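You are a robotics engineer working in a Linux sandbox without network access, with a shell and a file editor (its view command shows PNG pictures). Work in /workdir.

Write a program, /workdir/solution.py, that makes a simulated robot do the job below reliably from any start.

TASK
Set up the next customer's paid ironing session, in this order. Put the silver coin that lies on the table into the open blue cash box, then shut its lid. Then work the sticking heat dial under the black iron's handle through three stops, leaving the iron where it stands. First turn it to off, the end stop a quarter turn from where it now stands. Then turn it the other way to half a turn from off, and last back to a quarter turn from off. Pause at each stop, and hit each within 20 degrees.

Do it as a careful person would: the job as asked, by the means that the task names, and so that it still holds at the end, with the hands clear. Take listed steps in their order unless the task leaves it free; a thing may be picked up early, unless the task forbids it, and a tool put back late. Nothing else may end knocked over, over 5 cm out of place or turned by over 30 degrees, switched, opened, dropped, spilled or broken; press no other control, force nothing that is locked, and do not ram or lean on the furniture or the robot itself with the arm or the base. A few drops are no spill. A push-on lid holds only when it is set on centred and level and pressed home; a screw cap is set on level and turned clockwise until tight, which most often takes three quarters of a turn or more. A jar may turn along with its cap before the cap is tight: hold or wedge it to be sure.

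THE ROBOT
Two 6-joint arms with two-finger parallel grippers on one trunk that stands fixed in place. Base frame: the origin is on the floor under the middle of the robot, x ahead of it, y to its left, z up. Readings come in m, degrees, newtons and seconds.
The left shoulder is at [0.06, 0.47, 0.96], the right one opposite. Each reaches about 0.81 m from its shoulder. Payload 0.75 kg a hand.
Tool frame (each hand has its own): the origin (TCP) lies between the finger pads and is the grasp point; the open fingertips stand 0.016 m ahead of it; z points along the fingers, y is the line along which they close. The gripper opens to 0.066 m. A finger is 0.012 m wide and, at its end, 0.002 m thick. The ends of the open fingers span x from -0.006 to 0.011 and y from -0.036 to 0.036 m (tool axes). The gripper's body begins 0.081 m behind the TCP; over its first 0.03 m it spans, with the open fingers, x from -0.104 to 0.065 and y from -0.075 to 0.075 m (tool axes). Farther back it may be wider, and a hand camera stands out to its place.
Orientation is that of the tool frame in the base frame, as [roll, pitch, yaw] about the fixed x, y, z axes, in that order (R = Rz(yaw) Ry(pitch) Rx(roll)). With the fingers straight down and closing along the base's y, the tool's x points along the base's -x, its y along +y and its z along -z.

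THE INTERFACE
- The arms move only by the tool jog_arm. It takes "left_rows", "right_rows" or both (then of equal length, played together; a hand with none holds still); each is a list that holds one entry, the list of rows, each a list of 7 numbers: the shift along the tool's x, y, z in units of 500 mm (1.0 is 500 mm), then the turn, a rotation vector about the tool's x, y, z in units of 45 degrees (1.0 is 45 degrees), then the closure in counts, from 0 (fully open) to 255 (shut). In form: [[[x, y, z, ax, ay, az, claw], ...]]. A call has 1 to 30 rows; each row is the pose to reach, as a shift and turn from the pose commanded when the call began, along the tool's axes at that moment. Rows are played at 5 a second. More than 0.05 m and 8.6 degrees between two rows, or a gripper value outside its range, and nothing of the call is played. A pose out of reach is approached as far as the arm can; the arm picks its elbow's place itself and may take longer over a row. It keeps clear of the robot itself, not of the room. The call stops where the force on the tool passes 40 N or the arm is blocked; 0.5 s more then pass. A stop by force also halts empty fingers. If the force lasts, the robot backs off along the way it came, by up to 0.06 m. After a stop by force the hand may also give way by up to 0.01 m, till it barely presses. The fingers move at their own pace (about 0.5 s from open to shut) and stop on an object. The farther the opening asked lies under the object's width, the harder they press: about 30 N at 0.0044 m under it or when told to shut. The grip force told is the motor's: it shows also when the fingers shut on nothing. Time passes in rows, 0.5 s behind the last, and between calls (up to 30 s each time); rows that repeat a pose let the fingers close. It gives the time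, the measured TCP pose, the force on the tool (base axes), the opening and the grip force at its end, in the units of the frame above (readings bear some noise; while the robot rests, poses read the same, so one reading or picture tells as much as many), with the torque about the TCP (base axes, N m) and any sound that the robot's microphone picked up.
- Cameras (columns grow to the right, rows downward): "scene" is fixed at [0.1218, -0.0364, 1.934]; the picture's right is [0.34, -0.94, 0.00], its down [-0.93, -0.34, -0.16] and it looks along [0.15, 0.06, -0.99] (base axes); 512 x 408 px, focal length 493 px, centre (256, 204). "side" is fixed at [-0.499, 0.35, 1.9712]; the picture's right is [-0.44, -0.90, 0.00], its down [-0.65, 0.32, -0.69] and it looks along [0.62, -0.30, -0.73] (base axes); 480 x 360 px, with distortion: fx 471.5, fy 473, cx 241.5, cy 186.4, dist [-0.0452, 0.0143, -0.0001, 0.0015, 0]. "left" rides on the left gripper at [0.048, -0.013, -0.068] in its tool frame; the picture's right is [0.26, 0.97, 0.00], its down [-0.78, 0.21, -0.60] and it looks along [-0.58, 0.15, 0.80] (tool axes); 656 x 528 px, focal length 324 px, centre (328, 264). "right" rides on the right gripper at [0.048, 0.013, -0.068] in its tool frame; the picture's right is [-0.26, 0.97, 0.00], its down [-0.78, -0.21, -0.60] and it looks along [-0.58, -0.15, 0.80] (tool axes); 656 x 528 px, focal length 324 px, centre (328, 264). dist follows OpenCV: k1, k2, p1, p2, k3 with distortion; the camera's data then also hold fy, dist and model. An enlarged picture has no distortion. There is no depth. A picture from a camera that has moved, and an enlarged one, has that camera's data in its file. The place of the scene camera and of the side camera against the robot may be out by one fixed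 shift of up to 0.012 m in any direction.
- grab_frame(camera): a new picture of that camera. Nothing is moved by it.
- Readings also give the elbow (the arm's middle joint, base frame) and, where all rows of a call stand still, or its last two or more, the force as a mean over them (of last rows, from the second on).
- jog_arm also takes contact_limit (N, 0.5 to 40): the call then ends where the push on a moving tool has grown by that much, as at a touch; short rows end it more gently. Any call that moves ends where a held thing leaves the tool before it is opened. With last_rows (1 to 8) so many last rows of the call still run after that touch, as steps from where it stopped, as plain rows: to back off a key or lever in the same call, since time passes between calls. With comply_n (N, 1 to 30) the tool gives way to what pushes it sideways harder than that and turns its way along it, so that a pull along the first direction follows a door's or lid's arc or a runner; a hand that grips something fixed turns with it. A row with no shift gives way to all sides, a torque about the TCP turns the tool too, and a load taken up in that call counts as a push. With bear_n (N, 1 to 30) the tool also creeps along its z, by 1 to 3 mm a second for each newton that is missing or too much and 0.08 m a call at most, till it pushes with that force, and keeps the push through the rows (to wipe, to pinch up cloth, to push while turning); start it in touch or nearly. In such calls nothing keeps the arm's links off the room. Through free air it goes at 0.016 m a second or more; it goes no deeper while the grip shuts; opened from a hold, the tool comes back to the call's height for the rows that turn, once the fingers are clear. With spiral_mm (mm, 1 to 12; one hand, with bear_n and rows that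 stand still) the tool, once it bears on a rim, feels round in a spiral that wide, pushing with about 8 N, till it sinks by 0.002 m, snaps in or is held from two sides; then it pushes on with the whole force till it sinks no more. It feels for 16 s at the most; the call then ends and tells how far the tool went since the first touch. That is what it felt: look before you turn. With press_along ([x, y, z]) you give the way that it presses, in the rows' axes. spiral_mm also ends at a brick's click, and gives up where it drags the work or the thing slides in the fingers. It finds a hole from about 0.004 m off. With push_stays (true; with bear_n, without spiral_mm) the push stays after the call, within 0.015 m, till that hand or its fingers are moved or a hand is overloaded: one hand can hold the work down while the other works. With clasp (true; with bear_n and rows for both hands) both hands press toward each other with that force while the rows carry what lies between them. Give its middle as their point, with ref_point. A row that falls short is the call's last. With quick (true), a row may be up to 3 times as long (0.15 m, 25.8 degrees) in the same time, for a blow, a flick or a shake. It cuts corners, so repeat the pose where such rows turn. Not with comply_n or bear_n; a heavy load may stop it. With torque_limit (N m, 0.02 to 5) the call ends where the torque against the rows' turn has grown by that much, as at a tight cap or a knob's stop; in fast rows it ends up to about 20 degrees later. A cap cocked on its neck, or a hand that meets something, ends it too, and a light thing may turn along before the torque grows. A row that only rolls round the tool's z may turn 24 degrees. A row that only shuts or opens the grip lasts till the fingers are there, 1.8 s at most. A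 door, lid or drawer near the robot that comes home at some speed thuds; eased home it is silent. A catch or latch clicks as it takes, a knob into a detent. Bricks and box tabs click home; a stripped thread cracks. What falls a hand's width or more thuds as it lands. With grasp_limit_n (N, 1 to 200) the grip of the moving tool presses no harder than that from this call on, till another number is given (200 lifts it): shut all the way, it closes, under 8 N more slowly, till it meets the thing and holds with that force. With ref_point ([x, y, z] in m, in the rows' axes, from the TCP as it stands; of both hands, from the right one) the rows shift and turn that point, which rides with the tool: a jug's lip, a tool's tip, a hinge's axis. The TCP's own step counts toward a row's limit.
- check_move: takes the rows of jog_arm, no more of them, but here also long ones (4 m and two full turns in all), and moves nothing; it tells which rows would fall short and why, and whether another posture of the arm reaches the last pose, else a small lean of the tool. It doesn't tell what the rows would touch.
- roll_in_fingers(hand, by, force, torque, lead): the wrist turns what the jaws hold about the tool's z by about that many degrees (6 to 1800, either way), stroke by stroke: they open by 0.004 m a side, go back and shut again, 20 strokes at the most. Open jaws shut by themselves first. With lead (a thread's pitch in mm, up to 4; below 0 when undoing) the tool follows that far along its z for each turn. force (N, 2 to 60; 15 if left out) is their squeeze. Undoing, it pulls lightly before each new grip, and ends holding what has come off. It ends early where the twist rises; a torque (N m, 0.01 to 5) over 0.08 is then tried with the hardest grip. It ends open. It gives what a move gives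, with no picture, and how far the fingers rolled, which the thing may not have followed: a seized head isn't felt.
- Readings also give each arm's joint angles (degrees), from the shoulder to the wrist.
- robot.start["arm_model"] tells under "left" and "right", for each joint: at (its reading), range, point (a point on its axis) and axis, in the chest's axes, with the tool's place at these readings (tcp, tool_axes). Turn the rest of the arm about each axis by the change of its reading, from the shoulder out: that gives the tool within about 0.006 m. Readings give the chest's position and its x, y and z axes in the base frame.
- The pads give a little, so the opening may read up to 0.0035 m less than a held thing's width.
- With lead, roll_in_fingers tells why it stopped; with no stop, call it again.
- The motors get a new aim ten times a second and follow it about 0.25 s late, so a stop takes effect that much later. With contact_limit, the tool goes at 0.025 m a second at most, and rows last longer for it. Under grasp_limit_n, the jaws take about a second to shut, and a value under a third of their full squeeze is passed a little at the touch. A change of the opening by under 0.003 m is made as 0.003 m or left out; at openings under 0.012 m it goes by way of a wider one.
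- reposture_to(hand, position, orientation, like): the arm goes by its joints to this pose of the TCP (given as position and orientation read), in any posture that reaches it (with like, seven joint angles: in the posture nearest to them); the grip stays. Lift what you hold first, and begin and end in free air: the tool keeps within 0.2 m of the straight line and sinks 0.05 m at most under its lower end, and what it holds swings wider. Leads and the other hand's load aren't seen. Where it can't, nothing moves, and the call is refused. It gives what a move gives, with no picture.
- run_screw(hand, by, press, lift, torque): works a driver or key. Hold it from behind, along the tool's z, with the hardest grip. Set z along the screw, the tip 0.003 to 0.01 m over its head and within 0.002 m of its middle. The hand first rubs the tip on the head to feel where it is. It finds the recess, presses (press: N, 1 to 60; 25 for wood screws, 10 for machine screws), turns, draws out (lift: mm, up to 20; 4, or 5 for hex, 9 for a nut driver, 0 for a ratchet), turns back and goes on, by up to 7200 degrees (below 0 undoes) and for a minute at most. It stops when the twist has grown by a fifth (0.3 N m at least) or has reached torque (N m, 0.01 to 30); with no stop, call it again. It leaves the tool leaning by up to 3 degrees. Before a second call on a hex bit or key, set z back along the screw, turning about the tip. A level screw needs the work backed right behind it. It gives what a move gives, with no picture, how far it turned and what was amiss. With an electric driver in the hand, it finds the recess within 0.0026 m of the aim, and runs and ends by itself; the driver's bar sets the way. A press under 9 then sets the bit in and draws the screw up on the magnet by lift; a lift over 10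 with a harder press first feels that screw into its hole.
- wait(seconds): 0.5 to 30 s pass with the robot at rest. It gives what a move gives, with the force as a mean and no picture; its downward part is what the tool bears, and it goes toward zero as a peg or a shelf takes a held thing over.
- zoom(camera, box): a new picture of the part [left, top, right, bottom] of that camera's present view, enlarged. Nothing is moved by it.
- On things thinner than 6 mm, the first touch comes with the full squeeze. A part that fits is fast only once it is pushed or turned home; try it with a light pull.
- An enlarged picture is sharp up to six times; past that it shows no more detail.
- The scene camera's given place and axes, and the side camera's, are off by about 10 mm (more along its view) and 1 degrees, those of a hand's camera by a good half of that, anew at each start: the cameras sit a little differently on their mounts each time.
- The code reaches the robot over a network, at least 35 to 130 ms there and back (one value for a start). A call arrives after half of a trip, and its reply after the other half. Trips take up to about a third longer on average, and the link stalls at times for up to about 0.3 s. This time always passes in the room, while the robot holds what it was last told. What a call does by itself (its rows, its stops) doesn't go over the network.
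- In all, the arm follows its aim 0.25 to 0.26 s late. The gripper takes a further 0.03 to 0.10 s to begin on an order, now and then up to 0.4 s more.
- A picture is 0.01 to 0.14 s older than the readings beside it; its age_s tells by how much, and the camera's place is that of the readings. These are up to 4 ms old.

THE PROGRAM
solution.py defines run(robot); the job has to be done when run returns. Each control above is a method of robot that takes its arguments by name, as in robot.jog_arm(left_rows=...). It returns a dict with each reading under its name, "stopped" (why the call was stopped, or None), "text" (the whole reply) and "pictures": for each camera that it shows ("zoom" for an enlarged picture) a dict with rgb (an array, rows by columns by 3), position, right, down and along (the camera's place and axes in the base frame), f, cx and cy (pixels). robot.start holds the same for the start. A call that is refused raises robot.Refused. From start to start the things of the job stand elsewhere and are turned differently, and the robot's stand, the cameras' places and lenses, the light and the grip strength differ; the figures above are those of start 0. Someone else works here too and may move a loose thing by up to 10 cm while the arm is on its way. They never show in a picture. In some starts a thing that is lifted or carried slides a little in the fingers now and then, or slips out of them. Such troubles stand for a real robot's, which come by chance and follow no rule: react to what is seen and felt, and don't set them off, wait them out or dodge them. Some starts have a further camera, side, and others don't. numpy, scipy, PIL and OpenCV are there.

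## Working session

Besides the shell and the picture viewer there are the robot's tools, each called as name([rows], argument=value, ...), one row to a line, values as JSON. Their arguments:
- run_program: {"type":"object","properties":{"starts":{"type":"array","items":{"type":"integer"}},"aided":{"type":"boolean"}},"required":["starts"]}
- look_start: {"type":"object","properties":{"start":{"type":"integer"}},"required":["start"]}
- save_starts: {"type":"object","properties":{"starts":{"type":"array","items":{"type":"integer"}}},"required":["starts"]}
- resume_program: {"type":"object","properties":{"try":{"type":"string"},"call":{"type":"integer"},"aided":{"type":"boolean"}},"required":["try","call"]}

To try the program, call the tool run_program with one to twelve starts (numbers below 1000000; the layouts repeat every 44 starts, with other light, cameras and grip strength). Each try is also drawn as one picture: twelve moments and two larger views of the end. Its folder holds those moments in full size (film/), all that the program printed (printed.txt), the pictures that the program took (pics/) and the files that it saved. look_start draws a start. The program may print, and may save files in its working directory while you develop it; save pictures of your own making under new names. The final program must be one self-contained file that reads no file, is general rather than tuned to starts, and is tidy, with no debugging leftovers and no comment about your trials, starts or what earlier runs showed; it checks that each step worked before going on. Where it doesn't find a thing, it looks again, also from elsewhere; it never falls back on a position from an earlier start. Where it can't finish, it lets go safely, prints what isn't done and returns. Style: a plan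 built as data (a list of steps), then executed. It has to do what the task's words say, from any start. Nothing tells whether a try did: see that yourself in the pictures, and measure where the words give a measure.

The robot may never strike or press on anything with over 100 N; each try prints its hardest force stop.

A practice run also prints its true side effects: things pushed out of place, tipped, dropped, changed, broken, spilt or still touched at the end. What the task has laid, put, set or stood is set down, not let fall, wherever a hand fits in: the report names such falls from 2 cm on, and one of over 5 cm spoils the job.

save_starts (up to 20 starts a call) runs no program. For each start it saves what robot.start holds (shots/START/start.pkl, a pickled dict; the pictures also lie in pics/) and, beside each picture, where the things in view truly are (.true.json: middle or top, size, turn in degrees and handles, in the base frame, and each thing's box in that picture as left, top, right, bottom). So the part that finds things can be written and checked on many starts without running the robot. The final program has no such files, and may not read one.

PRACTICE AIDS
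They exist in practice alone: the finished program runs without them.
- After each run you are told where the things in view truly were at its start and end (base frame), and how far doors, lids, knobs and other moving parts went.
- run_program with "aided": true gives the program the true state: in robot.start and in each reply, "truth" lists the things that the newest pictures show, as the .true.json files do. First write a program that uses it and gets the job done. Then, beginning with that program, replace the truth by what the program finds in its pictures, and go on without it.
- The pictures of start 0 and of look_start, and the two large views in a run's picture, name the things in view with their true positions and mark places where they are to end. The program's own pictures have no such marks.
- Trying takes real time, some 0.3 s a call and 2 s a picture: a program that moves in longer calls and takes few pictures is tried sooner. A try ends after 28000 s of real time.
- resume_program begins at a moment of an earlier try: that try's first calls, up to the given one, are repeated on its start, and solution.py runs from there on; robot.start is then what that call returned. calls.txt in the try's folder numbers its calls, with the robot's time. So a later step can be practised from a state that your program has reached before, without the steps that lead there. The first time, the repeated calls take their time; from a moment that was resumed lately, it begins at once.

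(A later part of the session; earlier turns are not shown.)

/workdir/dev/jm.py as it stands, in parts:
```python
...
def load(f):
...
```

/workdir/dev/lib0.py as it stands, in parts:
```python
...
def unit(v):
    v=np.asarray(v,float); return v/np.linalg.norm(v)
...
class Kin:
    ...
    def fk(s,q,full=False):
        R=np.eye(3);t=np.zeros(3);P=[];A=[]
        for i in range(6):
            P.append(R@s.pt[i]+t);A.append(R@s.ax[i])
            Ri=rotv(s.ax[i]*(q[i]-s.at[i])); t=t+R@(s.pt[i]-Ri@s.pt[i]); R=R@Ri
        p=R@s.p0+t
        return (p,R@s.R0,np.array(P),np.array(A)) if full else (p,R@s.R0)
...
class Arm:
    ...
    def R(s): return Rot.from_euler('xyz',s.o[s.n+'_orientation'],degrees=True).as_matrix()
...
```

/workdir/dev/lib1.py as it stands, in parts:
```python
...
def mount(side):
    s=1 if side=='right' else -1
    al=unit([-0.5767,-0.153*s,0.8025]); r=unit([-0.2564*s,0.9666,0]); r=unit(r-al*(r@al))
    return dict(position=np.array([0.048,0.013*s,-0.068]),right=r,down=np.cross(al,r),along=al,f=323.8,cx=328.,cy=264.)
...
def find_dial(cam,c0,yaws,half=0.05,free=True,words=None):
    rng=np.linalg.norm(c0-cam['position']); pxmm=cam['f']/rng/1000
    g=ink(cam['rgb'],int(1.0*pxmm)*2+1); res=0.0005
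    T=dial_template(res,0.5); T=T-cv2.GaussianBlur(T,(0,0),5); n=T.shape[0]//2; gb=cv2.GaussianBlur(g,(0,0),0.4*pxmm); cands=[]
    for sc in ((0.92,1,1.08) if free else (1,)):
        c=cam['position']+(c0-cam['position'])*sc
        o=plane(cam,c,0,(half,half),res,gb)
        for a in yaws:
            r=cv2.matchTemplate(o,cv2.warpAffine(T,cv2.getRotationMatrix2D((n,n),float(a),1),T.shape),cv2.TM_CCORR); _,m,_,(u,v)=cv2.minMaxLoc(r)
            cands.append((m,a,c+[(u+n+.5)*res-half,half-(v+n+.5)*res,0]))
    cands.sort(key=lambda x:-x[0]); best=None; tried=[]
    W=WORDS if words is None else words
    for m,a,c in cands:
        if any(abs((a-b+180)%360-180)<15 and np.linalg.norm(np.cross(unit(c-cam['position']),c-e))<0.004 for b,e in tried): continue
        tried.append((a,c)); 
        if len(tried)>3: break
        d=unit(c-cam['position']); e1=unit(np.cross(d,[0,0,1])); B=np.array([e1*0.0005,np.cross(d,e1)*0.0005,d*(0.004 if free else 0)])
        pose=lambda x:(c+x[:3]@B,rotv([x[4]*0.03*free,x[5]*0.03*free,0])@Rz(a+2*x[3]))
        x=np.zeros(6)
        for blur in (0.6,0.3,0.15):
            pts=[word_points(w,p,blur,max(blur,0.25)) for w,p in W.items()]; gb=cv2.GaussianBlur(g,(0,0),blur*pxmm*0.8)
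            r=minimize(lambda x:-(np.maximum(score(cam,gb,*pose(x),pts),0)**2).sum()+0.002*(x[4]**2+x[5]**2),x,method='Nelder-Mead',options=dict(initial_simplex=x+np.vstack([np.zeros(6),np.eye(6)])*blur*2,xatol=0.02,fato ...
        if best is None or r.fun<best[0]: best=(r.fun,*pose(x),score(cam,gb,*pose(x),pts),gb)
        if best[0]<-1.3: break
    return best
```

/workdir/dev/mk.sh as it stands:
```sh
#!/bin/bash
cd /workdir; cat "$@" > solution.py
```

```bash
cd /workdir; cat > dev/s.py <<'E'
import sys; sys.path.insert(0,'dev')
from lib0 import *
X=[]
for st in (26,14):
  d=pickle.load(open(f'runs/013_start{st}/log.pkl','rb'))
  for n in ('right','left'):
    K=Kin(d['model'][n],np.array(d['chest'])); rows=[]
    for l in d['log']:
        if l['n']!=n or l['tag']=='start': continue
        o=l['o']; q0=np.radians(np.array(o['joint angles'])[[0,1,3,4,5,6]]); p,R,P,A=K.fk(q0,True); J=np.cross(A,P[4]-P)[:3]
        rows.append((J@np.array(o['mean force']),P,p,np.array(o['wrist_torque']),np.array(o['elbow']),np.array(o['position'])))
    for i in range(0,len(rows),3):
        a,b=rows[i+1],rows[i+2]; P=a[1]; u=unit((P[4]-P[0])*[1,1,0]); h=lambda X:(X-P[0])@u
        X.append([*a[0],*b[0],h(P[2]),h(P[4]),h(a[2])])
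        if st==26: print(st,n[0],'plus',a[0].round(1),'minus',b[0].round(1),'elb %.2f wr %.2f tcp %.2f'%(h(P[2]),h(P[4]),h(a[2])),a[3],b[3],(a[4]-P[2]).round(3),(a[5]-a[2]).round(4))
X=np.array(X); X=X[X[:,7]<0.52]
for j in range(6):
    for cols in ([],[7],[7,8]):
        A=np.c_[np.ones(len(X)),X[:,cols]]; c=np.linalg.lstsq(A,X[:,j],rcond=None)[0]; print(j,cols,c.round(2),(A@c-X[:,j]).std().round(2),end=' | ')
    print()
print(d['model']['right']); p,R,P,A=K.fk(q0,True); print(P,p,np.linalg.norm(P[2]-P[1]),np.linalg.norm(P[4]-P[2]),R.T@(p-P[4]))
E
python dev/s.py
```

```text
26 r plus [-0.3 -1.   2.3] minus [ 0.3  2.1 -1.9] elb -0.05 wr 0.25 tcp 0.24 [-0.07 -0.31  0.02] [-0.06  0.32 -0.06] [-0.     0.001  0.   ] [ 0.0001 -0.0001  0.0002]
26 r plus [-0.3 -1.1  2.3] minus [ 0.3  2.3 -1.8] elb -0.00 wr 0.25 tcp 0.24 [-0.04 -0.33  0.06] [ 0.08  0.33 -0.12] [0. 0. 0.] [-0.     -0.     -0.0001]
26 r plus [-0.3 -1.5  2.1] minus [ 0.3  3.1 -1.8] elb 0.13 wr 0.40 tcp 0.39 [-0.04 -0.28  0.06] [ 0.07  0.31 -0.09] [ 0. -0.  0.] [-0.0002  0.0003  0.0002]
26 r plus [-0.4 -2.   1.7] minus [ 0.4  4.2 -1.1] elb 0.25 wr 0.55 tcp 0.54 [-0.06 -0.3   0.05] [ 0.06  0.33 -0.06] [-0. -0.  0.] [-0.0001  0.0002 -0.    ]
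26 r plus [-0.1 -1.7  2.3] minus [ 0.2  3.5 -1.8] elb 0.15 wr 0.41 tcp 0.54 [-0.1  -0.32  0.07] [ 0.07  0.33 -0.06] [-0. -0. -0.] [ 0.0001  0.0003 -0.    ]
26 r plus [ 0.1 -2.1  2.1] minus [ 0.2  4.  -1.7] elb 0.22 wr 0.51 tcp 0.64 [ 0.   -0.29 -0.04] [ 0.11  0.33 -0.06] [-0. -0.  0.] [-0.0001 -0.0002  0.0002]
26 r plus [ 0.  -1.3  2.3] minus [ 0.   2.3 -1.9] elb 0.03 wr 0.26 tcp 0.39 [ 0.01 -0.17 -0.03] [ 0.08  0.34 -0.11] [0. 0. 0.] [ 0.0001 -0.0002  0.    ]
26 r plus [-0.2 -1.6  2.2] minus [ 0.4  3.  -1.6] elb 0.08 wr 0.38 tcp 0.44 [-0.09 -0.34 -0.01] [0.08 0.24 0.01] [-0.  0.  0.] [-0.0003 -0.0001 -0.    ]
26 r plus [-0.1 -1.8  2. ] minus [ 0.1  3.5 -1.7] elb 0.14 wr 0.43 tcp 0.48 [-0.18 -0.13 -0.08] [0.23 0.2  0.15] [-0.  0. -0.] [-0.0002  0.0004 -0.0001]
26 r plus [-0.3 -1.7  2.1] minus [ 0.4  3.4 -1.7] elb 0.14 wr 0.42 tcp 0.48 [ 0.02 -0.2   0.26] [-0.02  0.2  -0.29] [-0.  0.  0.] [0.0001 0.0007 0.0003]
26 l plus [-0.3 -1.   2.1] minus [ 0.3  2.  -1.7] elb -0.00 wr 0.25 tcp 0.24 [ 0.11 -0.28  0.03] [-0.09  0.31 -0.04] [-0. -0.  0.] [-0.0004  0.0002  0.    ]
26 l plus [-0.2 -1.1  2.1] minus [ 0.3  1.9 -1.9] elb -0.05 wr 0.25 tcp 0.24 [ 0.11  0.28 -0.04] [-0.12  0.32  0.06] [-0.  0. -0.] [-0.     -0.0004  0.0004]
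26 l plus [-0.4 -1.4  2.4] minus [ 0.3  2.8 -1.9] elb 0.10 wr 0.40 tcp 0.39 [ 0.08 -0.33  0.02] [-0.15  0.32  0.07] [-0.001 -0.    -0.   ] [ 0.     -0.      0.0006]
26 l plus [-0.1 -1.2 -0.6] minus [0.3 4.  1.7] elb 0.27 wr 0.53 tcp 0.53 [ 0.1  -0.31  0.03] [-0.12  0.32 -0.02] [-0. -0. -0.] [-0.     -0.0006 -0.0001]
26 l plus [-0.2 -1.5  2.5] minus [ 0.2  3.1 -1.9] elb 0.11 wr 0.41 tcp 0.54 [ 0.15 -0.34 -0.03] [-0.15  0.35  0.04] [ 0.  0. -0.] [ 0.     -0.0002  0.0001]
26 l plus [-0.1 -1.7  2.2] minus [ 0.3  3.4 -1.8] elb 0.17 wr 0.47 tcp 0.60 [ 0.1  -0.33  0.06] [-0.19  0.35  0.07] [-0.001  0.001  0.001] [-0.0001  0.0001  0.0003]
26 l plus [-0.2 -1.1  2.5] minus [ 0.2  2.2 -1.9] elb -0.04 wr 0.25 tcp 0.39 [ 0.11 -0.32 -0.03] [-0.16  0.2   0.05] [-0. -0. -0.] [ 0.     -0.0002  0.0002]
26 l plus [-0.2 -1.6  0.2] minus [ 0.3  3.1 -0.9] elb 0.14 wr 0.38 tcp 0.44 [0.11 0.08 0.09] [-0.11  0.33 -0.01] [-0.     0.001 -0.   ] [-0.0002  0.0002 -0.    ]
26 l plus [-0.3 -1.7  1.9] minus [ 0.6  3.6 -1.4] elb 0.17 wr 0.47 tcp 0.48 [ 0.05 -0.29 -0.15] [-0.1   0.25  0.25] [-0. -0. -0.] [0.0001 0.0001 0.0005]
26 l plus [-0.  -1.8  2.1] minus [ 0.1  3.  -1.8] elb 0.09 wr 0.39 tcp 0.49 [ 0.14 -0.24  0.16] [-0.09  0.31 -0.18] [ 0. -0.  0.] [ 0.0002  0.0005 -0.0004]
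0 [] [-0.17] 0.17 | 0 [7] [-0.22  0.13] 0.17 | 0 [7, 8] [-0.19 -2.15  1.87] 0.13 | 
1 [] [-1.42] 0.33 | 1 [7] [-0.16 -3.46] 0.14 | 1 [7, 8] [-0.18 -1.8  -1.36] 0.12 | 
2 [] [2.18] 0.45 | 2 [7] [ 2.46 -0.75] 0.45 | 2 [7, 8] [ 2.47 -1.66  0.74] 0.45 | 
3 [] [0.29] 0.12 | 3 [7] [0.2  0.26] 0.12 | 3 [7, 8] [ 0.18  1.37 -0.92] 0.11 | 
4 [] [2.82] 0.61 | 4 [7] [0.32 6.85] 0.16 | 4 [7, 8] [0.34 5.52 1.1 ] 0.14 | 
5 [] [-1.7] 0.36 | 5 [7] [-2.32  1.7 ] 0.33 | 5 [7, 8] [-2.33  2.52 -0.68] 0.33 | 
{'at': [59.99, 14.11, 0.0, 61.8, 0.05, 104.87, 59.82], 'range': [[-175.0, 175.0], [-104.0, 70.0], [0.0, 0.0], [2.0, 178.0], [-175.0, 175.0], [-105.0, 126.0], [-175.0, 175.0]], 'point': [[0.06, -0.47, -0.048], [0.06, -0.47, 0.0], [0.06, -0.47, 0.0], [0.1255, -0.3567, 0.2764], [0.2225, -0.1887, 0.3251], [0.271, -0.1047, 0.3495], [0.2702, -0.1059, 0.2447]], 'axis': [[0.0, 0.0, 1.0], [-0.866, 0.5001, 0.0], [0.0, 0.0, 0.0], [-0.866, 0.5001, 0.0], [0.485, 0.8399, 0.2435], [-0.8661, 0.4999, 0.0008], [-0.0075, -0.0114, -0.9999]], 'slides': [False, False, False, False, False, False, False], 'tcp': [0.2695, -0.107, 0.1498], 'tool_axes': [[-1.0, -0.0025, 0.0068], [-0.0025, 0.9999, -0.0113], [-0.0067, -0.0114, -0.9999]]}
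[[0.06   0.47   0.9118]
 [0.06   0.47   0.9599]
 [0.1385 0.4769 1.2554]
 [0.3376 0.4943 1.2607]
 [0.4372 0.5029 1.2633]
 [0.4966 0.4605 1.1882]] [0.5505 0.4219 1.1201] 0.30582578373969704 0.3000123133832786 [ 0.0001 -0.0001  0.1997]
```

```bash
mkdir -p /workdir/src; cd /workdir; cat > src/a_base.py <<'E'
"""Put the coin into the cash box, shut its lid, and work the iron's heat dial through its stops.

Lengths are in metres and angles in degrees. A pose is a position p and a rotation matrix R.
"""
import cv2
import numpy as np
from scipy.optimize import least_squares, minimize
from scipy.spatial.transform import Rotation

UP = np.array([0.0, 0.0, 1.0])
TABLE_Z = 0.78


class Failure(Exception):
    """A step cannot be finished."""


# ---------------------------------------------------------------- geometry

def unit(v):
    v = np.asarray(v, float)
    return v / np.linalg.norm(v, axis=-1, keepdims=True)


def wrap(angle):
    return (angle + 180) % 360 - 180


def rot(vector):
    return cv2.Rodrigues(np.asarray(vector, float))[0]


def rot_vector(R):
    return Rotation.from_matrix(R).as_rotvec()


def rot_z(angle):
    return rot(UP * np.radians(angle))


def bearing(v):
    return float(np.degrees(np.arctan2(v[1], v[0])))


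def tool_axes(heading, tilt=0.0, spin=0.0):
    """Fingers leaning from straight down toward a heading, then spun about themselves."""
    return rot_z(heading) @ rot([0, -np.radians(tilt), 0]) @ np.diag([-1.0, 1.0, -1.0]) @ rot_z(spin)


def line(start, end, step=0.03, turn_step=6.0):
    """Evenly spaced poses after start, up to and including end."""
    (p0, R0), (p1, R1) = start, end
    turn = rot_vector(R0.T @ R1)
    n = int(np.ceil(max(np.linalg.norm(p1 - p0) / step, np.degrees(np.linalg.norm(turn)) / turn_step, 1)))
    return [(p0 + (p1 - p0) * k / n, R0 @ rot(turn * k / n)) for k in range(1, n + 1)]


E
cat > src/c_arm.py <<'E'
# ---------------------------------------------------------------- arms

STIFFNESS = np.array([190.0, 143.0, 286.0, 115.0, 115.0, 115.0])  # N m / rad: waist, shoulder, elbow, wrist
OPEN, SHUT = 0, 255


class Arm:
    """One arm. Its joints are soft and stick, so each aim leads the wanted pose by what they need."""

    def __init__(self, robot, name):
        self.robot, self.name, self.claw = robot, name, OPEN
        model = robot.start["arm_model"][name]
        points = np.array(model["point"]) + robot.start["chest position"]
        self.shoulder = points[1]
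        self.upper = np.linalg.norm(points[3] - points[1])
        self.lower = np.linalg.norm(points[5] - points[3])
        self.hand = np.linalg.norm(np.add(model["tcp"], robot.start["chest position"]) - points[5])
        self.read(robot.start)
        self.find_aim()

    def read(self, reply):
        self.reply = reply
        self.p = np.array(reply[self.name + "_position"])
        self.R = Rotation.from_euler("xyz", reply[self.name + "_orientation"], degrees=True).as_matrix()
        self.force = np.array(reply.get(self.name + "_mean force", reply[self.name + "_force"]))
        self.width = reply[self.name + "_grip_width"]

    def posture(self, p, R):
        """Angles (rad) of waist, shoulder and elbow; places and axes of the six joints."""
        wrist = p - self.hand * R[:, 2]
        d = wrist - self.shoulder
        out = unit(d * [1, 1, 0])
        a, b = self.upper, self.lower
        c = min(np.linalg.norm(d), a + b - 1e-3)
        rise = np.arctan2(d[2], d @ out) + np.arccos((a * a + c * c - b * b) / (2 * a * c))
        bend = np.pi - np.arccos((a * a + b * b - c * c) / (2 * a * b))
        elbow = self.shoulder + a * (np.cos(rise) * out + np.sin(rise) * UP)
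        across = np.cross(UP, out)
        return (np.array([np.arctan2(d[1], d[0]), -rise, bend]),
                np.array([self.shoulder, self.shoulder, elbow, wrist, wrist, wrist]),
                np.array([UP, across, across, *R.T]))

    def lead(self, p, R, torques):
        """The aim at which the motors give these torques while the tool stands at a pose."""
        _, places, axes = self.posture(p, R)
        turns = axes * (torques / STIFFNESS)[:, None]
        return p + np.cross(turns, p - places).sum(0), rot(turns.sum(0)) @ R

    def find_aim(self):
        """Work out the present aim from the force reading. Valid in free air."""
        _, places, axes = self.posture(self.p, self.R)
        self.aim = self.lead(self.p, self.R, -np.cross(axes, places[3] - places) @ self.force)

    def follow(self, poses, push=None, claw=None, **options):
        """Go through poses, exerting the force push (one for all, or one each). Returns why it stopped."""
        pushes = np.broadcast_to(np.zeros(3) if push is None else push, (len(poses), 3))
        self.claw = self.claw if claw is None else claw
        angles, way, aims = self.posture(self.p, self.R)[0], np.zeros(3), []
        for (p, R), force in zip(poses, pushes):
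            new_angles, places, axes = self.posture(p, R)
            change, angles = new_angles - angles, new_angles
            way = np.where(np.abs(change) > 1e-5, np.clip(change / 8e-4, -1, 1), way)
            reach = np.linalg.norm((places[3] - places[0])[:2])
            friction = np.where(way > 0, [0.3, 0.16 + 3.46 * reach, 1.8], [0.3, 0.32 + 6.85 * reach, 2.2]) * way
            aim = self.lead(p, R, np.cross(axes, p - places) @ force + np.r_[friction, 0, 0, 0])
            aims += line(aims[-1] if aims else self.aim, aim, 0.045, 8.0)
        for first in range(0, len(aims), 30):
            part, (p0, R0) = aims[first:first + 30], self.aim
            rows = [[*map(float, R0.T @ (p - p0) / 0.5), *map(float, np.degrees(rot_vector(R0.T @ R)) / 45), self.claw]
                    for p, R in part]
            self.read(self.robot.jog_arm(**{self.name + "_rows": [rows]}, **options))
            self.aim = part[-1]
            stopped = self.reply["stopped"] or ("out of reach" if "out of reach" in self.reply["text"] else None)
            if stopped or push is None:
                self.find_aim()
            if stopped:
                return stopped
        return None

    def move(self, p, R=None, within=None, step=0.03, **options):
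        """Move in a straight line through free air; correct what is left over within."""
        goal = np.asarray(p, float), self.R if R is None else R
        for _ in range(3):
            stopped = self.follow(line((self.p, self.R), goal, step) + [goal], **options)
            if stopped or within is None or np.linalg.norm(self.p - goal[0]) < within:
                break
        return stopped


E
cat > dev/e7.py <<'E'
np.set_printoptions(precision=4,suppress=True,linewidth=160)
def run(robot):
    rng=np.random.default_rng(0); a=Arm(robot,'right')
    for base,R in (([0.62,-0.3,1.0],tool_axes(0,45)),([0.33,-0.15,0.88],tool_axes(50,0))):
        base=np.array(base); a.move(base,R); print('go',((a.p-base)*1e3).round(1),np.degrees(rot_vector(a.R@R.T)).round(1))
        for s in (0.002,0.006,0.02):
            E=[]
            for i in range(8):
                p=base+rng.normal(size=3)*s; a.move(p,R); E.append((a.p-p)*1e3)
            print(s,'mean',np.mean(E,0).round(1),'sd',np.std(E,0).round(1),'max',np.abs(E).max(0).round(1),np.degrees(rot_vector(a.R@R.T)).round(1))
E
dev/mk.sh src/a_base.py src/c_arm.py dev/e7.py
```

```text
(no output)
```

run_program(starts=[26,9], aided=true)

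```text
start 26: the program ran to its end; ended at 58 s after 50 calls; force stops 0; side effects: none; picture: runs/014_start26/film.png
truly, at the start (base frame, m): coin middle [0.292, 0.035, 0.781], turned 87.0 degrees; cash box middle [0.399, 0.224, 0.806], turned 95.0 degrees; cash box lid middle [0.27, 0.212, 0.914], turned to 105.0 degrees (shut 0.0, open 105.0); iron's heat dial middle [0.545, -0.135, 0.832], turned to 90.0 degrees (shut 0.0, open 270.0); coin middle [0.399, 0.166, 0.785], turned 104.0 degrees
truly, at the end (base frame, m): coin middle [0.292, 0.035, 0.781], turned 87.0 degrees; cash box middle [0.399, 0.224, 0.806], turned 95.0 degrees; cash box lid middle [0.27, 0.212, 0.914], turned to 105.0 degrees (shut 0.0, open 105.0); iron's heat dial middle [0.545, -0.135, 0.832], turned to 90.0 degrees (shut 0.0, open 270.0); iron middle [0.545, -0.12, 0.834], turned 88.0 degrees; coin middle [0.399, 0.166, 0.785], turned 104.0 degrees
truly, parts that move: cash box lid turns from 0 (shut) to 105 (open) degrees: 105 at the start, 105 to 105 on the way, 105 at the end; iron's heat dial turns from 0 (shut) to 270 (open) degrees: 90 at the start, 90 to 90 on the way, 90 at the end
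go [-1.4 -1.4 -5.5] [-0.5  0.8  0. ]
0.002 mean [-0.1  0.5 -0.5] sd [0.7 1.1 1.2] max [1.1 2.2 3. ] [ 0.   0.3 -0.1]
0.006 mean [ 0.6 -0.6  0.8] sd [0.6 1.3 3.2] max [1.4 3.2 6.4] [-0.  -0.1 -0.1]
0.02 mean [-0.5 -0.4 -0.7] sd [1.  0.8 2.2] max [3.  1.4 3.7] [-0.4  0.5 -0.2]
go [3.  2.2 1.8] [-0.3 -0.9 -0.1]
0.002 mean [ 0.   0.2 -0.2] sd [1.  1.3 1.9] max [1.5 2.7 3.2] [ 0.3  0.  -0.2]
0.006 mean [-0.3 -0.2 -0.5] sd [1.7 1.2 1.3] max [2.9 1.9 2.5] [-0.1 -0.1  0. ]
0.02 mean [-0.4 -0.3 -0.9] sd [1.2 1.8 1.6] max [2.2 3.5 3. ] [ 0.4 -0.1  0.1]

start 9: the program ran to its end; ended at 58 s after 50 calls; force stops 0; side effects: none; picture: runs/014_start9/film.png
truly, at the start (base frame, m): coin middle [0.466, -0.04, 0.781], turned 12.0 degrees; cash box middle [0.36, 0.21, 0.806], turned 81.0 degrees; cash box lid middle [0.232, 0.23, 0.914], turned to 105.0 degrees (shut 0.0, open 105.0); iron's heat dial middle [0.62, -0.336, 0.832], turned to 90.0 degrees (shut 0.0, open 270.0); coin middle [0.346, 0.154, 0.785], turned 91.0 degrees
truly, at the end (base frame, m): coin middle [0.466, -0.04, 0.781], turned 12.0 degrees; cash box middle [0.36, 0.21, 0.806], turned 81.0 degrees; cash box lid middle [0.232, 0.23, 0.914], turned to 105.0 degrees (shut 0.0, open 105.0); iron's heat dial middle [0.62, -0.336, 0.832], turned to 90.0 degrees (shut 0.0, open 270.0); coin middle [0.346, 0.154, 0.785], turned 91.0 degrees; iron middle [0.626, -0.323, 0.834], turned 64.0 degrees
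truly, parts that move: cash box lid turns from 0 (shut) to 105 (open) degrees: 105 at the start, 105 to 105 on the way, 105 at the end; iron's heat dial turns from 0 (shut) to 270 (open) degrees: 90 at the start, 90 to 90 on the way, 90 at the end
go [-1.2  0.1 -5.2] [0.7 1.  0. ]
0.002 mean [ 0.1 -0.2  0.4] sd [1.  1.  1.1] max [1.6 1.6 2.1] [ 0.1 -0.1 -0.4]
0.006 mean [ 0.3 -0.2  0.1] sd [0.6 1.2 1.7] max [1.  2.7 2.6] [-0.3 -0.4  0.3]
0.02 mean [-0.2 -0.2  0.5] sd [1.2 1.5 1.9] max [1.9 2.9 3.1] [0.1 0.1 0. ]
go [ 2.2 -1.2  2.8] [-0.  -1.3  0.1]
0.002 mean [-0.4  0.3 -0.4] sd [1.  0.7 1.2] max [1.8 1.  2.1] [ 0.3 -0.1  0. ]
0.006 mean [0.2 0.  0.2] sd [1.2 1.  1.3] max [1.7 2.  2.3] [-0.1  0.1  0. ]
0.02 mean [-0.2 -0.2 -0.6] sd [1.2 1.5 1.2] max [2.2 2.5 2.3] [ 0.7 -0.4  0. ]
```

```bash
cd /workdir; cat > src/b_view.py <<'E'
# ---------------------------------------------------------------- pictures

class View:
    """A picture with its pinhole camera; the columns of axes are right, down and along."""

    def __init__(self, picture, position=None, axes=None):
        self.picture, self.rgb = picture, picture["rgb"]
        self.f, self.centre = picture["f"], np.array([picture["cx"], picture["cy"]])
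        self.position = np.array(picture["position"]) if position is None else position
        self.axes = np.array([picture[k] for k in ("right", "down", "along")]).T if axes is None else axes
        self.size = np.array(self.rgb.shape[1::-1])

    def project(self, points):
        q = (points - self.position) @ self.axes
        return self.centre + self.f * q[..., :2] / np.maximum(q[..., 2:], 1e-3)

    def on_plane(self, pixels, z):
        q = (np.asarray(pixels, float) - self.centre) / self.f
        rays = np.concatenate([q, np.ones_like(q[..., :1])], -1) @ self.axes.T
        return self.position + rays * (z - self.position[2]) / rays[..., 2:]

    def scale(self, point):
        """Pixels to a metre at a point."""
        return self.f / ((point - self.position) @ self.axes[:, 2])

    def shows(self, points, margin=0):
        pixels = self.project(points)
        return ((pixels >= margin) & (pixels <= self.size - margin)).all(-1)

    def sample(self, image, points):
        return sample(image, self.project(points))

    def from_above(self, image, middle, half, step):
        """The level plane through middle, with x to the right and y upward, and its points."""
        n = int(half / step)
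        x, y = np.meshgrid(np.arange(-n, n + 1) * step, np.arange(n, -n - 1, -1) * step)
        points = middle + np.stack([x, y, 0 * x], -1)
        return self.sample(image, points), points


def sample(image, pixels):
    flat = (pixels.reshape(-1, 2) - 0.5).astype(np.float32)
    padded = np.vstack([flat, np.zeros((-len(flat) % 256, 2), np.float32)]).reshape(-1, 256, 2)
    values = cv2.remap(image, padded, None, cv2.INTER_LINEAR)
    return values.reshape(-1, *image.shape[2:])[:len(flat)].reshape(pixels.shape[:-1] + image.shape[2:])


def blur(image, sigma):
    return cv2.GaussianBlur(image.astype(np.float32), (0, 0), sigma)


def disc(radius):
    return cv2.getStructuringElement(cv2.MORPH_ELLIPSE, (2 * int(max(radius, 1)) + 1,) * 2)


def gradient(image, sigma):
    """Gradient, scaled so that a step of one gives about one."""
    smooth = blur(image, sigma)
    return np.stack([cv2.Sobel(smooth, cv2.CV_32F, 1, 0), cv2.Sobel(smooth, cv2.CV_32F, 0, 1)], -1) * sigma * 0.31


def edge_normals(view, points, directions):
    tangents = unit(view.project(points + directions * 1e-4) - view.project(points))
    return np.stack([tangents[..., 1], -tangents[..., 0]], -1)


def nearest_edges(slopes, pixels, normals, reach):
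    """For each pixel, the steepest rise along its normal within reach, and how steep it is."""
    offsets = np.linspace(-reach, reach, 33)
    rise = (sample(slopes, pixels[:, None] + offsets[:, None] * normals[:, None]) * normals[:, None]).sum(-1)
    return pixels + offsets[rise.argmax(1), None] * normals, rise.max(1)


def polish(cost, x, spread):
    simplex = x + np.vstack([np.zeros(len(x)), np.eye(len(x))]) * spread
    return minimize(cost, x, method="Nelder-Mead",
                    options=dict(initial_simplex=simplex, xatol=0.02, fatol=1e-4, maxfev=500))


# ---------------------------------------------------------------- hand cameras

FINGER_OUTLINE = [((0.0161, 0.0155, -0.02), (0.0082, 0.0013, 0.016), 14),  # tool frame, from the pad's face
                  ((0.0082, 0.0, 0.016), (-0.0018, 0.0, 0.016), 10),
                  ((-0.0018, 0.0, 0.016), (-0.0133, 0.0028, -0.02), 14)]


def nominal_mount(picture, side):
    s = 1 if side == "right" else -1
    along = unit([-0.5767, -0.153 * s, 0.8025])
    right = unit(np.cross(UP, along) * -1)
    return View(picture, np.array([0.048, 0.013 * s, -0.068]), np.array([right, np.cross(along, right), along]).T)


def fit_mount(picture, side, width):
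    """Place a hand camera in its tool frame from the outline of the open fingers. Returns (view, quality)."""
    nominal = nominal_mount(picture, side)
    points, directions = [], []
    for s in (-1, 1):
        for a, b, n in FINGER_OUTLINE:
            a, b = (np.add(end, [0, width / 2, 0]) * [1, s, 1] for end in (a, b))
            points += [a + (b - a) * (k + 0.5) / n for k in range(n)]
            directions += [unit(a - b) * s] * n
    points, directions = np.array(points), np.array(directions)

    def moved(x):
        return View(picture, nominal.position + x[:3], rot(x[3:]) @ nominal.axes)

    light = np.log(picture["rgb"].max(2) + 10.0)
    steps = np.arange(-0.018, 0.0181, 0.0012)
    shifts = np.stack(np.meshgrid(steps, steps, steps), -1).reshape(-1, 3)
    rises = (nominal.sample(gradient(light, 2.5), points - shifts[:, None])
             * edge_normals(nominal, points, directions)).sum(-1)
    scores = np.clip(rises, -0.1, 0.3).mean(1)
    x, slopes = np.r_[shifts[scores.argmax()], 0, 0, 0], gradient(light, 1.0)
    for reach in (4, 2.5, 2):
        normals = edge_normals(moved(x), points, directions)
        targets, rise = nearest_edges(slopes, moved(x).project(points), normals, reach)
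        x = least_squares(lambda x: np.r_[((moved(x).project(points) - targets) * normals).sum(1) * (rise > 0.08) / 0.4,
                                          x[3:] / 0.008], x, x_scale=[0.001] * 3 + [0.01] * 3, loss="soft_l1").x
    return moved(x), scores.max()


E
cat > src/d_dial.py <<'E'
# ---------------------------------------------------------------- reading the dial

# The dial's frame has its origin in the middle of its top and x through SILK; all words read along y.
DIAL_Z = 0.836
DIAL_WORDS = {"SILK": (15.9, 0, 5.0), "COTTON": (-15.9, 0, 2.8),  # middle and letter height, mm
              "OFF": (0, 16.0, 4.0), "WOOL": (0, -15.9, 2.48)}
GLYPHS = {"O": (0.06, 1.01, 1.13), "F": (0.1, 0.73, 0.89), "S": (0.04, 0.87, 0.97), "I": (0.1, 0.21, 0.4),
          "L": (0.1, 0.75, 0.89), "K": (0.1, 0.94, 1.05), "W": (0, 1.37, 1.37), "C": (0.06, 0.95, 1.05),
          "T": (0.02, 0.86, 0.89), "N": (0.1, 0.85, 1.05)}  # bearing, width and advance, in letter heights
LETTER_PX = 40


def word_bitmap(word, softness):
    """A word in sans-serif capitals, blurred by softness (mm), and the size of its pixels (mm)."""
    h = LETTER_PX
    bitmap, x = np.zeros((2 * h, int(sum(GLYPHS[c][2] for c in word) * h) + h), np.float32), 0.5
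    for letter in word:
        lead, width, advance = GLYPHS[letter]
        sheet = cv2.putText(np.zeros((200, 200), np.uint8), letter, (20, 150), cv2.FONT_HERSHEY_SIMPLEX, 4, 255, 17)
        u, v, du, dv = cv2.boundingRect(sheet)
        left, width = round((x + lead) * h), round(width * h)
        bitmap[h // 2:h // 2 + h, left:left + width] = cv2.resize(
            sheet[v:v + dv, u:u + du], (width, h), interpolation=cv2.INTER_AREA) / 255
        x += advance
    pixel = DIAL_WORDS[word][2] / h
    return blur(bitmap, softness / pixel), pixel


def word_samples(word, softness):
    """Points of the dial's top around a word, and the ink there with zero mean and unit norm."""
    bitmap, pixel = word_bitmap(word, softness)
    stride = max(1, round(max(softness, 0.25) / pixel))
    v, u = (k.ravel() for k in np.mgrid[0:bitmap.shape[0]:stride, 0:bitmap.shape[1]:stride])
    x, y, _ = DIAL_WORDS[word]
    points = np.stack([x + (v + 0.5 - bitmap.shape[0] / 2) * pixel, y + (u + 0.5 - bitmap.shape[1] / 2) * pixel, 0 * v], -1)
    return points / 1000, unit(bitmap[v, u] - bitmap[v, u].mean())


def dial_template(step):
    n = int(24 / step)
    x, y = np.meshgrid(np.arange(-n, n + 1) * step, np.arange(n, -n - 1, -1) * step)
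    template = 0
    for word, (wx, wy, _) in DIAL_WORDS.items():
        bitmap, pixel = word_bitmap(word, step)
        template = template + sample(bitmap, np.stack([y - wy, x - wx], -1) / pixel + np.array(bitmap.shape[::-1]) / 2)
    return template - blur(template, 5)


def white_ink(view, radius):
    """How much each pixel stands out as a bright stroke thinner than twice the radius (pixels)."""
    grey = blur(view.rgb.min(2), 0.7)
    ground = cv2.morphologyEx(grey, cv2.MORPH_OPEN, disc(radius))
    return np.tanh((grey - ground) / (0.6 * ground + 15))


def find_dial(view, guess, radius):
    """The pose of the dial's top from the words printed on it, or None."""
    per_mm = view.scale(guess) / 1000
    ink, template = white_ink(view, per_mm), dial_template(0.5)
    n, candidates = len(template) // 2, []
    for depth in (0.92, 1, 1.08):
        middle = view.position + (guess - view.position) * depth
        plan, points = view.from_above(blur(ink, 0.4 * per_mm), middle, radius + 0.025, 0.0005)
        for yaw in range(0, 360, 5):
            turned = cv2.warpAffine(template, cv2.getRotationMatrix2D((n, n), yaw, 1), template.shape)
            _, peak, _, (u, v) = cv2.minMaxLoc(cv2.matchTemplate(plan, turned, cv2.TM_CCORR))
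            candidates.append((peak, yaw, points[v + n, u + n]))
    levels = [(softness, blur(ink, 0.8 * softness * per_mm), [word_samples(w, softness) for w in DIAL_WORDS])
              for softness in (0.6, 0.3, 0.15)]
    tried, best = [], (1.0, None)
    for _, yaw, middle in sorted(candidates, key=lambda c: -c[0]):
        sight = unit(middle - view.position)
        if any(abs(wrap(yaw - a)) < 15 and np.linalg.norm(np.cross(sight, middle - m)) < 0.004 for a, m in tried):
            continue
        tried.append((yaw, middle))
        across = unit(np.cross(sight, UP))
        basis = np.array([across * 0.0005, np.cross(sight, across) * 0.0005, sight * 0.004])

        def pose(x):
            return middle + x[:3] @ basis, rot([x[4] * 0.03, x[5] * 0.03, 0]) @ rot_z(yaw + 2 * x[3])

        def cost(x):
            (p, R), total = pose(x), 0.005 * (x[4] ** 2 + x[5] ** 2)
            for points, pattern in words:
                seen = view.sample(image, p + points @ R.T)
                seen -= seen.mean()
                total -= (max(seen @ pattern, 0) / (np.linalg.norm(seen) + 0.01 * np.sqrt(len(seen)))) ** 2
            return total

        x = np.zeros(6)
        for softness, image, words in levels:
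            x = polish(cost, x, 2 * softness).x
        best = max(best, (-cost(x), pose(x)), key=lambda b: b[0])
        if best[0] > 1.5 or len(tried) == 4:
            break
    view.quality = best[0]
    return best[1]


def find_index_mark(view, dial, expected):
    """Bearing from the dial to the white mark on the iron's deck, within 20 degrees of expected, or None."""
    p, R = dial
    level = rot(np.cross(UP, R[:, 2]))
    ink = white_ink(view, 0.002 * view.scale(p))
    angles = expected + np.arange(-20, 20.1, 0.5)
    strips = np.array([[[r, side, -0.0073] for r in np.linspace(0.030, 0.034, 5)] for side in (0, -0.0025, 0.0025)])
    seen = np.array([view.sample(ink, p + strips @ (level @ rot_z(a)).T).mean(1) for a in angles])
    contrast = blur((seen[:, 0] - seen[:, 1:].max(1))[None], 2)[0]
    view.mark = contrast.max()
    return angles[contrast.argmax()] if contrast.max() > 0.3 else None


E
cat > dev/load.py <<'E'
import sys,glob,pickle,time,json
src=''.join(open(f).read() for f in sorted(glob.glob('/workdir/src/[a-y]_*.py')))
exec(compile(src,'src','exec'))
np.set_printoptions(precision=4,suppress=True,linewidth=170)
def tile(ims,cols,out='/workdir/dev/t.png',sc=1,gamma=1):
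    H=max(i.shape[0] for i in ims);W=max(i.shape[1] for i in ims); o=[]
    for i in ims:
        if i.ndim==2: i=np.dstack([np.clip(i,0,255).astype(np.uint8)]*3)
        c=np.zeros((H,W,3),np.uint8); c[:i.shape[0],:i.shape[1]]=i; c=(255*(c/255.)**gamma).astype(np.uint8)
        o.append(cv2.resize(c,None,fx=sc,fy=sc,interpolation=cv2.INTER_AREA if sc<1 else cv2.INTER_LINEAR))
    while len(o)%cols: o.append(o[0]*0)
    cv2.imwrite(out,np.vstack([np.hstack(o[i:i+cols]) for i in range(0,len(o),cols)])[...,::-1])
def lab(im,t):
    if im.ndim==2: im=np.dstack([np.clip(im,0,255).astype(np.uint8)]*3)
    im=np.ascontiguousarray(im).copy(); cv2.putText(im,str(t),(4,20),0,0.6,(255,255,0),2); return im
E
cat > dev/s.py <<'E'
exec(open('dev/load.py').read())
for s in [41, 2, 6, 8, 12, 20, 26, 39, 40, 43, 10, 0]:
    L=pickle.load(open(f'runs/010_start{s}/cal.pkl','rb')); T=L['T']; v=L['views']; D=np.array(T["iron's heat dial"]['centre'])+[0,0,.004]
    m,q=fit_mount(v[0]['pic'],'right',v[0]['w'])
    for k in (0,1,2):
        view=View(v[k]['z'],v[k]['p']+v[k]['R']@m.position,v[k]['R']@m.axes); t=time.time()
        d=find_dial(view,D,0.025)
        if d is None: print(s,k,None); continue
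        y=bearing(d[1][:,0]); i=find_index_mark(view,d,y+7)
        print(s,k,round(q,2),round(view.quality,2),((d[0]-D)*1e3).round(1),'idx',i and round(i-y,1),round(view.mark,2),round(time.time()-t,1))
E
python dev/s.py
```

```text
41 0 0.29 1.9 [ 0.9  3.3 -0.7] idx -1.5 0.56 0.2
41 1 0.29 2.32 [ 0.7  1.6 -0.6] idx -2.0 0.53 0.2
41 2 0.29 2.14 [-0.1  0.1 -0.5] idx -3.5 0.49 0.2
2 0 0.3 1.85 [ 0.7  3.5 -0.9] idx -1.0 0.79 0.3
2 1 0.3 2.35 [ 0.2 -0.5 -0.2] idx -1.5 0.84 0.3
2 2 0.3 2.34 [26.  -4.8 -0.8] idx -2.5 0.77 0.3
6 0 0.26 1.98 [  1.7 -11.4  -1.9] idx -2.0 0.72 0.2
6 1 0.26 2.14 [ 1.9 -7.4 -1.7] idx -2.5 0.74 0.2
6 2 0.26 2.02 [ 2.1 -4.4 -1.4] idx -3.5 0.71 0.2
8 0 None
8 1 None
8 2 None
12 0 0.29 1.8 [ 0.  -6.3 -1.1] idx -2.0 0.62 0.2
12 1 0.29 1.96 [ 0.5 -3.8 -0.7] idx -2.0 0.63 0.3
12 2 0.29 1.66 [ 1.  -3.1 -0.6] idx -3.5 0.57 0.3
20 0 0.26 2.15 [ 1.5 10.6 -0.9] idx 2.0 0.85 0.2
20 1 0.26 2.76 [ 1.2  5.  -0.4] idx 2.5 0.86 0.3
20 2 0.26 2.57 [ 1.3 -0.1 -0.3] idx 3.5 0.63 0.3
26 0 0.25 2.11 [ 3.5 -3.5  0.4] idx 2.5 0.77 0.3
26 1 0.25 2.42 [ 2.8 -1.7  0.3] idx 3.5 0.62 0.3
26 2 0.25 2.06 [2.9 0.4 1. ] idx 4.0 0.42 0.3
39 0 0.29 2.26 [-8.1  3.2 -6.7] idx -1.5 0.72 0.3
39 1 0.29 2.49 [-4.9 -3.1 -6. ] idx -2.0 0.69 0.3
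39 2 0.29 2.43 [ -2.2 -12.5  -7.6] idx -3.5 0.6 0.3
40 0 0.28 2.25 [ 3.  -5.8 -1.5] idx 2.5 0.84 0.3
40 1 0.28 2.6 [ 2.4 -1.9 -0.9] idx 3.0 0.82 0.3
40 2 0.28 2.39 [ 2.4  1.8 -0.4] idx 4.0 0.54 0.3
43 0 0.25 2.24 [ -3.8  -2.4 -14.4] idx -1.5 0.73 0.2
43 1 0.25 2.72 [  0.1  -8.3 -12.6] idx -2.0 0.7 0.2
43 2 0.25 2.36 [ 17.9 -13.7 -12.3] idx -3.5 0.33 0.3
10 0 0.26 2.15 [3.2 3.1 0. ] idx 2.0 0.85 0.2
10 1 0.26 2.72 [2.2 2.6 0.2] idx 2.5 0.85 0.3
10 2 0.26 2.56 [1.  4.4 0.9] idx 3.5 0.58 0.3
0 0 0.27 2.13 [-2.5 -8.1 -6.4] idx 2.5 0.73 0.3
0 1 0.27 2.26 [-0.5 -7.5 -5. ] idx 3.5 0.68 0.3
0 2 0.27 1.76 [  3.9 -10.9  -5.1] idx 4.5 0.42 0.2
```

```bash
cd /workdir; sed -i 's/-0.0073\]/-0.0087]/' src/d_dial.py; python - <<'E'
s=open('/workdir/src/c_arm.py').read()
s=s.rstrip('\n')+'''

    def look(self):
        """A picture of the hand camera, placed in the frame of the arm's readings."""
        reply = self.robot.grab_frame(camera=self.name)
        self.read(reply)
        return View(reply["pictures"][self.name], self.p + self.R @ self.mount.position, self.R @ self.mount.axes)

    def look_at(self, point, radius):
        """An enlarged picture of the hand camera around a point."""
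        wide = View(self.mount.picture, self.p + self.R @ self.mount.position, self.R @ self.mount.axes)
        return enlarge(self.robot, self.name, wide, point, radius)


def enlarge(robot, camera, wide, point, radius):
    """An enlarged picture that reaches at least radius to each side of a point, if the camera's view allows."""
    half = wide.size * np.clip(radius * wide.scale(point) / wide.size[1], 1 / 12, 0.499)
    middle = np.clip(wide.project(point), half, wide.size - half)
    reply = robot.zoom(camera=camera, box=[int(k) for k in (*(middle - half), *(middle + half))])
    return View(reply["pictures"]["zoom"], wide.position, wide.axes)


'''
s=s.replace('''        self.find_aim()

    def read''','''        self.find_aim()
        self.mount, _ = fit_mount(robot.start["pictures"][name], name, self.width)

    def read''')
open('/workdir/src/c_arm.py','w').write(s)
E
cat > dev/e8.py <<'E'
np.set_printoptions(precision=4,suppress=True,linewidth=160)
def things(o):
    T={}
    for t in o['truth']: T.setdefault(t['name'],t)
    return T
TIP=np.array([0.008,0,0.016])
def run(robot):
    T=things(robot.start); D=np.array(T["iron's heat dial"]['centre'])+[0,0,.004]
    a=Arm(robot,'right')
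    a.move([D[0]-0.17,D[1],1.02],tool_axes(0,0)); a.move(D+[-0.13,0,0.13])
    iy=None
    def look(D,iy):
        v=a.look_at(D,0.05); d=find_dial(v,D,0.025); t=things(robot.grab_frame(camera='scene')).get("iron's heat dial",{})
        y=bearing(d[1][:,0]); i=find_index_mark(v,d,y if iy is None else iy)
        print('look %.2f'%v.quality,d[0],'n',np.degrees(d[1][:2,2]).round(1),'iron',i and round(i,1),'angle',i and round(wrap(y-i)+90,1),'true',t.get('now'),t.get('centre'))
        return d[0],d[1],i or iy
    D,Rd,iy=look(D,None); h=min((wrap(iy+s) for s in (90,-90)),key=lambda x:abs(x-20))
    R=tool_axes(h,45); H=rot_z(h); a.claw=255
    def tipto(P,**kw): a.move(P-R@TIP,R,**kw)
    for k,(a0,a1,N) in enumerate(((40,-40,4),(-40,40,4),(-40,40,8),(-40,40,12),(40,-40,8),(40,-40,12))):
        tipto(D+H@[-0.045,0,0.045])
        D,Rd,iy=look(D,iy); tip=a.p+a.R@TIP
        D=tip+rot(np.cross(Rd[:,2],UP))@(D-tip)
        arc=lambda t,z=0:D+H@rot_z(t)@[-0.020,0,z]
        def rep(tag):
            e=H.T@(a.p+a.R@TIP-D); print('  ',tag,'r %.1f th %.0f z %.1f'%(np.hypot(*e[:2])*1e3,np.degrees(np.arctan2(-e[1],-e[0])),e[2]*1e3),'F',(H.T@a.force).round(0),a.reply['stopped'] or '',end='')
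        tipto(arc(a0,0.010)+H@[-0.015,0,0.005]); tipto(arc(a0,0.006),within=0.0015,step=0.008); rep('pre')
        P=lambda t,z=0:(arc(t,z)-R@TIP,R)
        a.follow([P(a0,0.003),P(a0),P(a0,-0.001),P(a0,-0.001)],push=np.outer([0,0,0.5,1],-UP*N)); rep('down')
        a.follow([P(t,-0.001) for t in list(np.linspace(a0,a1,11)[1:])+[a1]],push=-UP*N); rep('arc')
        here=a.p.copy(); a.follow([(here+UP*z,R) for z in (0.001,0.004,0.008,0.008)]); rep('up'); print()
        tipto(arc(a1,0.012)+H@[-0.02,0,0.005])
    tipto(D+H@[-0.045,0,0.045]); look(D,iy)
E
dev/mk.sh src/[a-d]_*.py dev/e8.py
```

```text
(no output)
```

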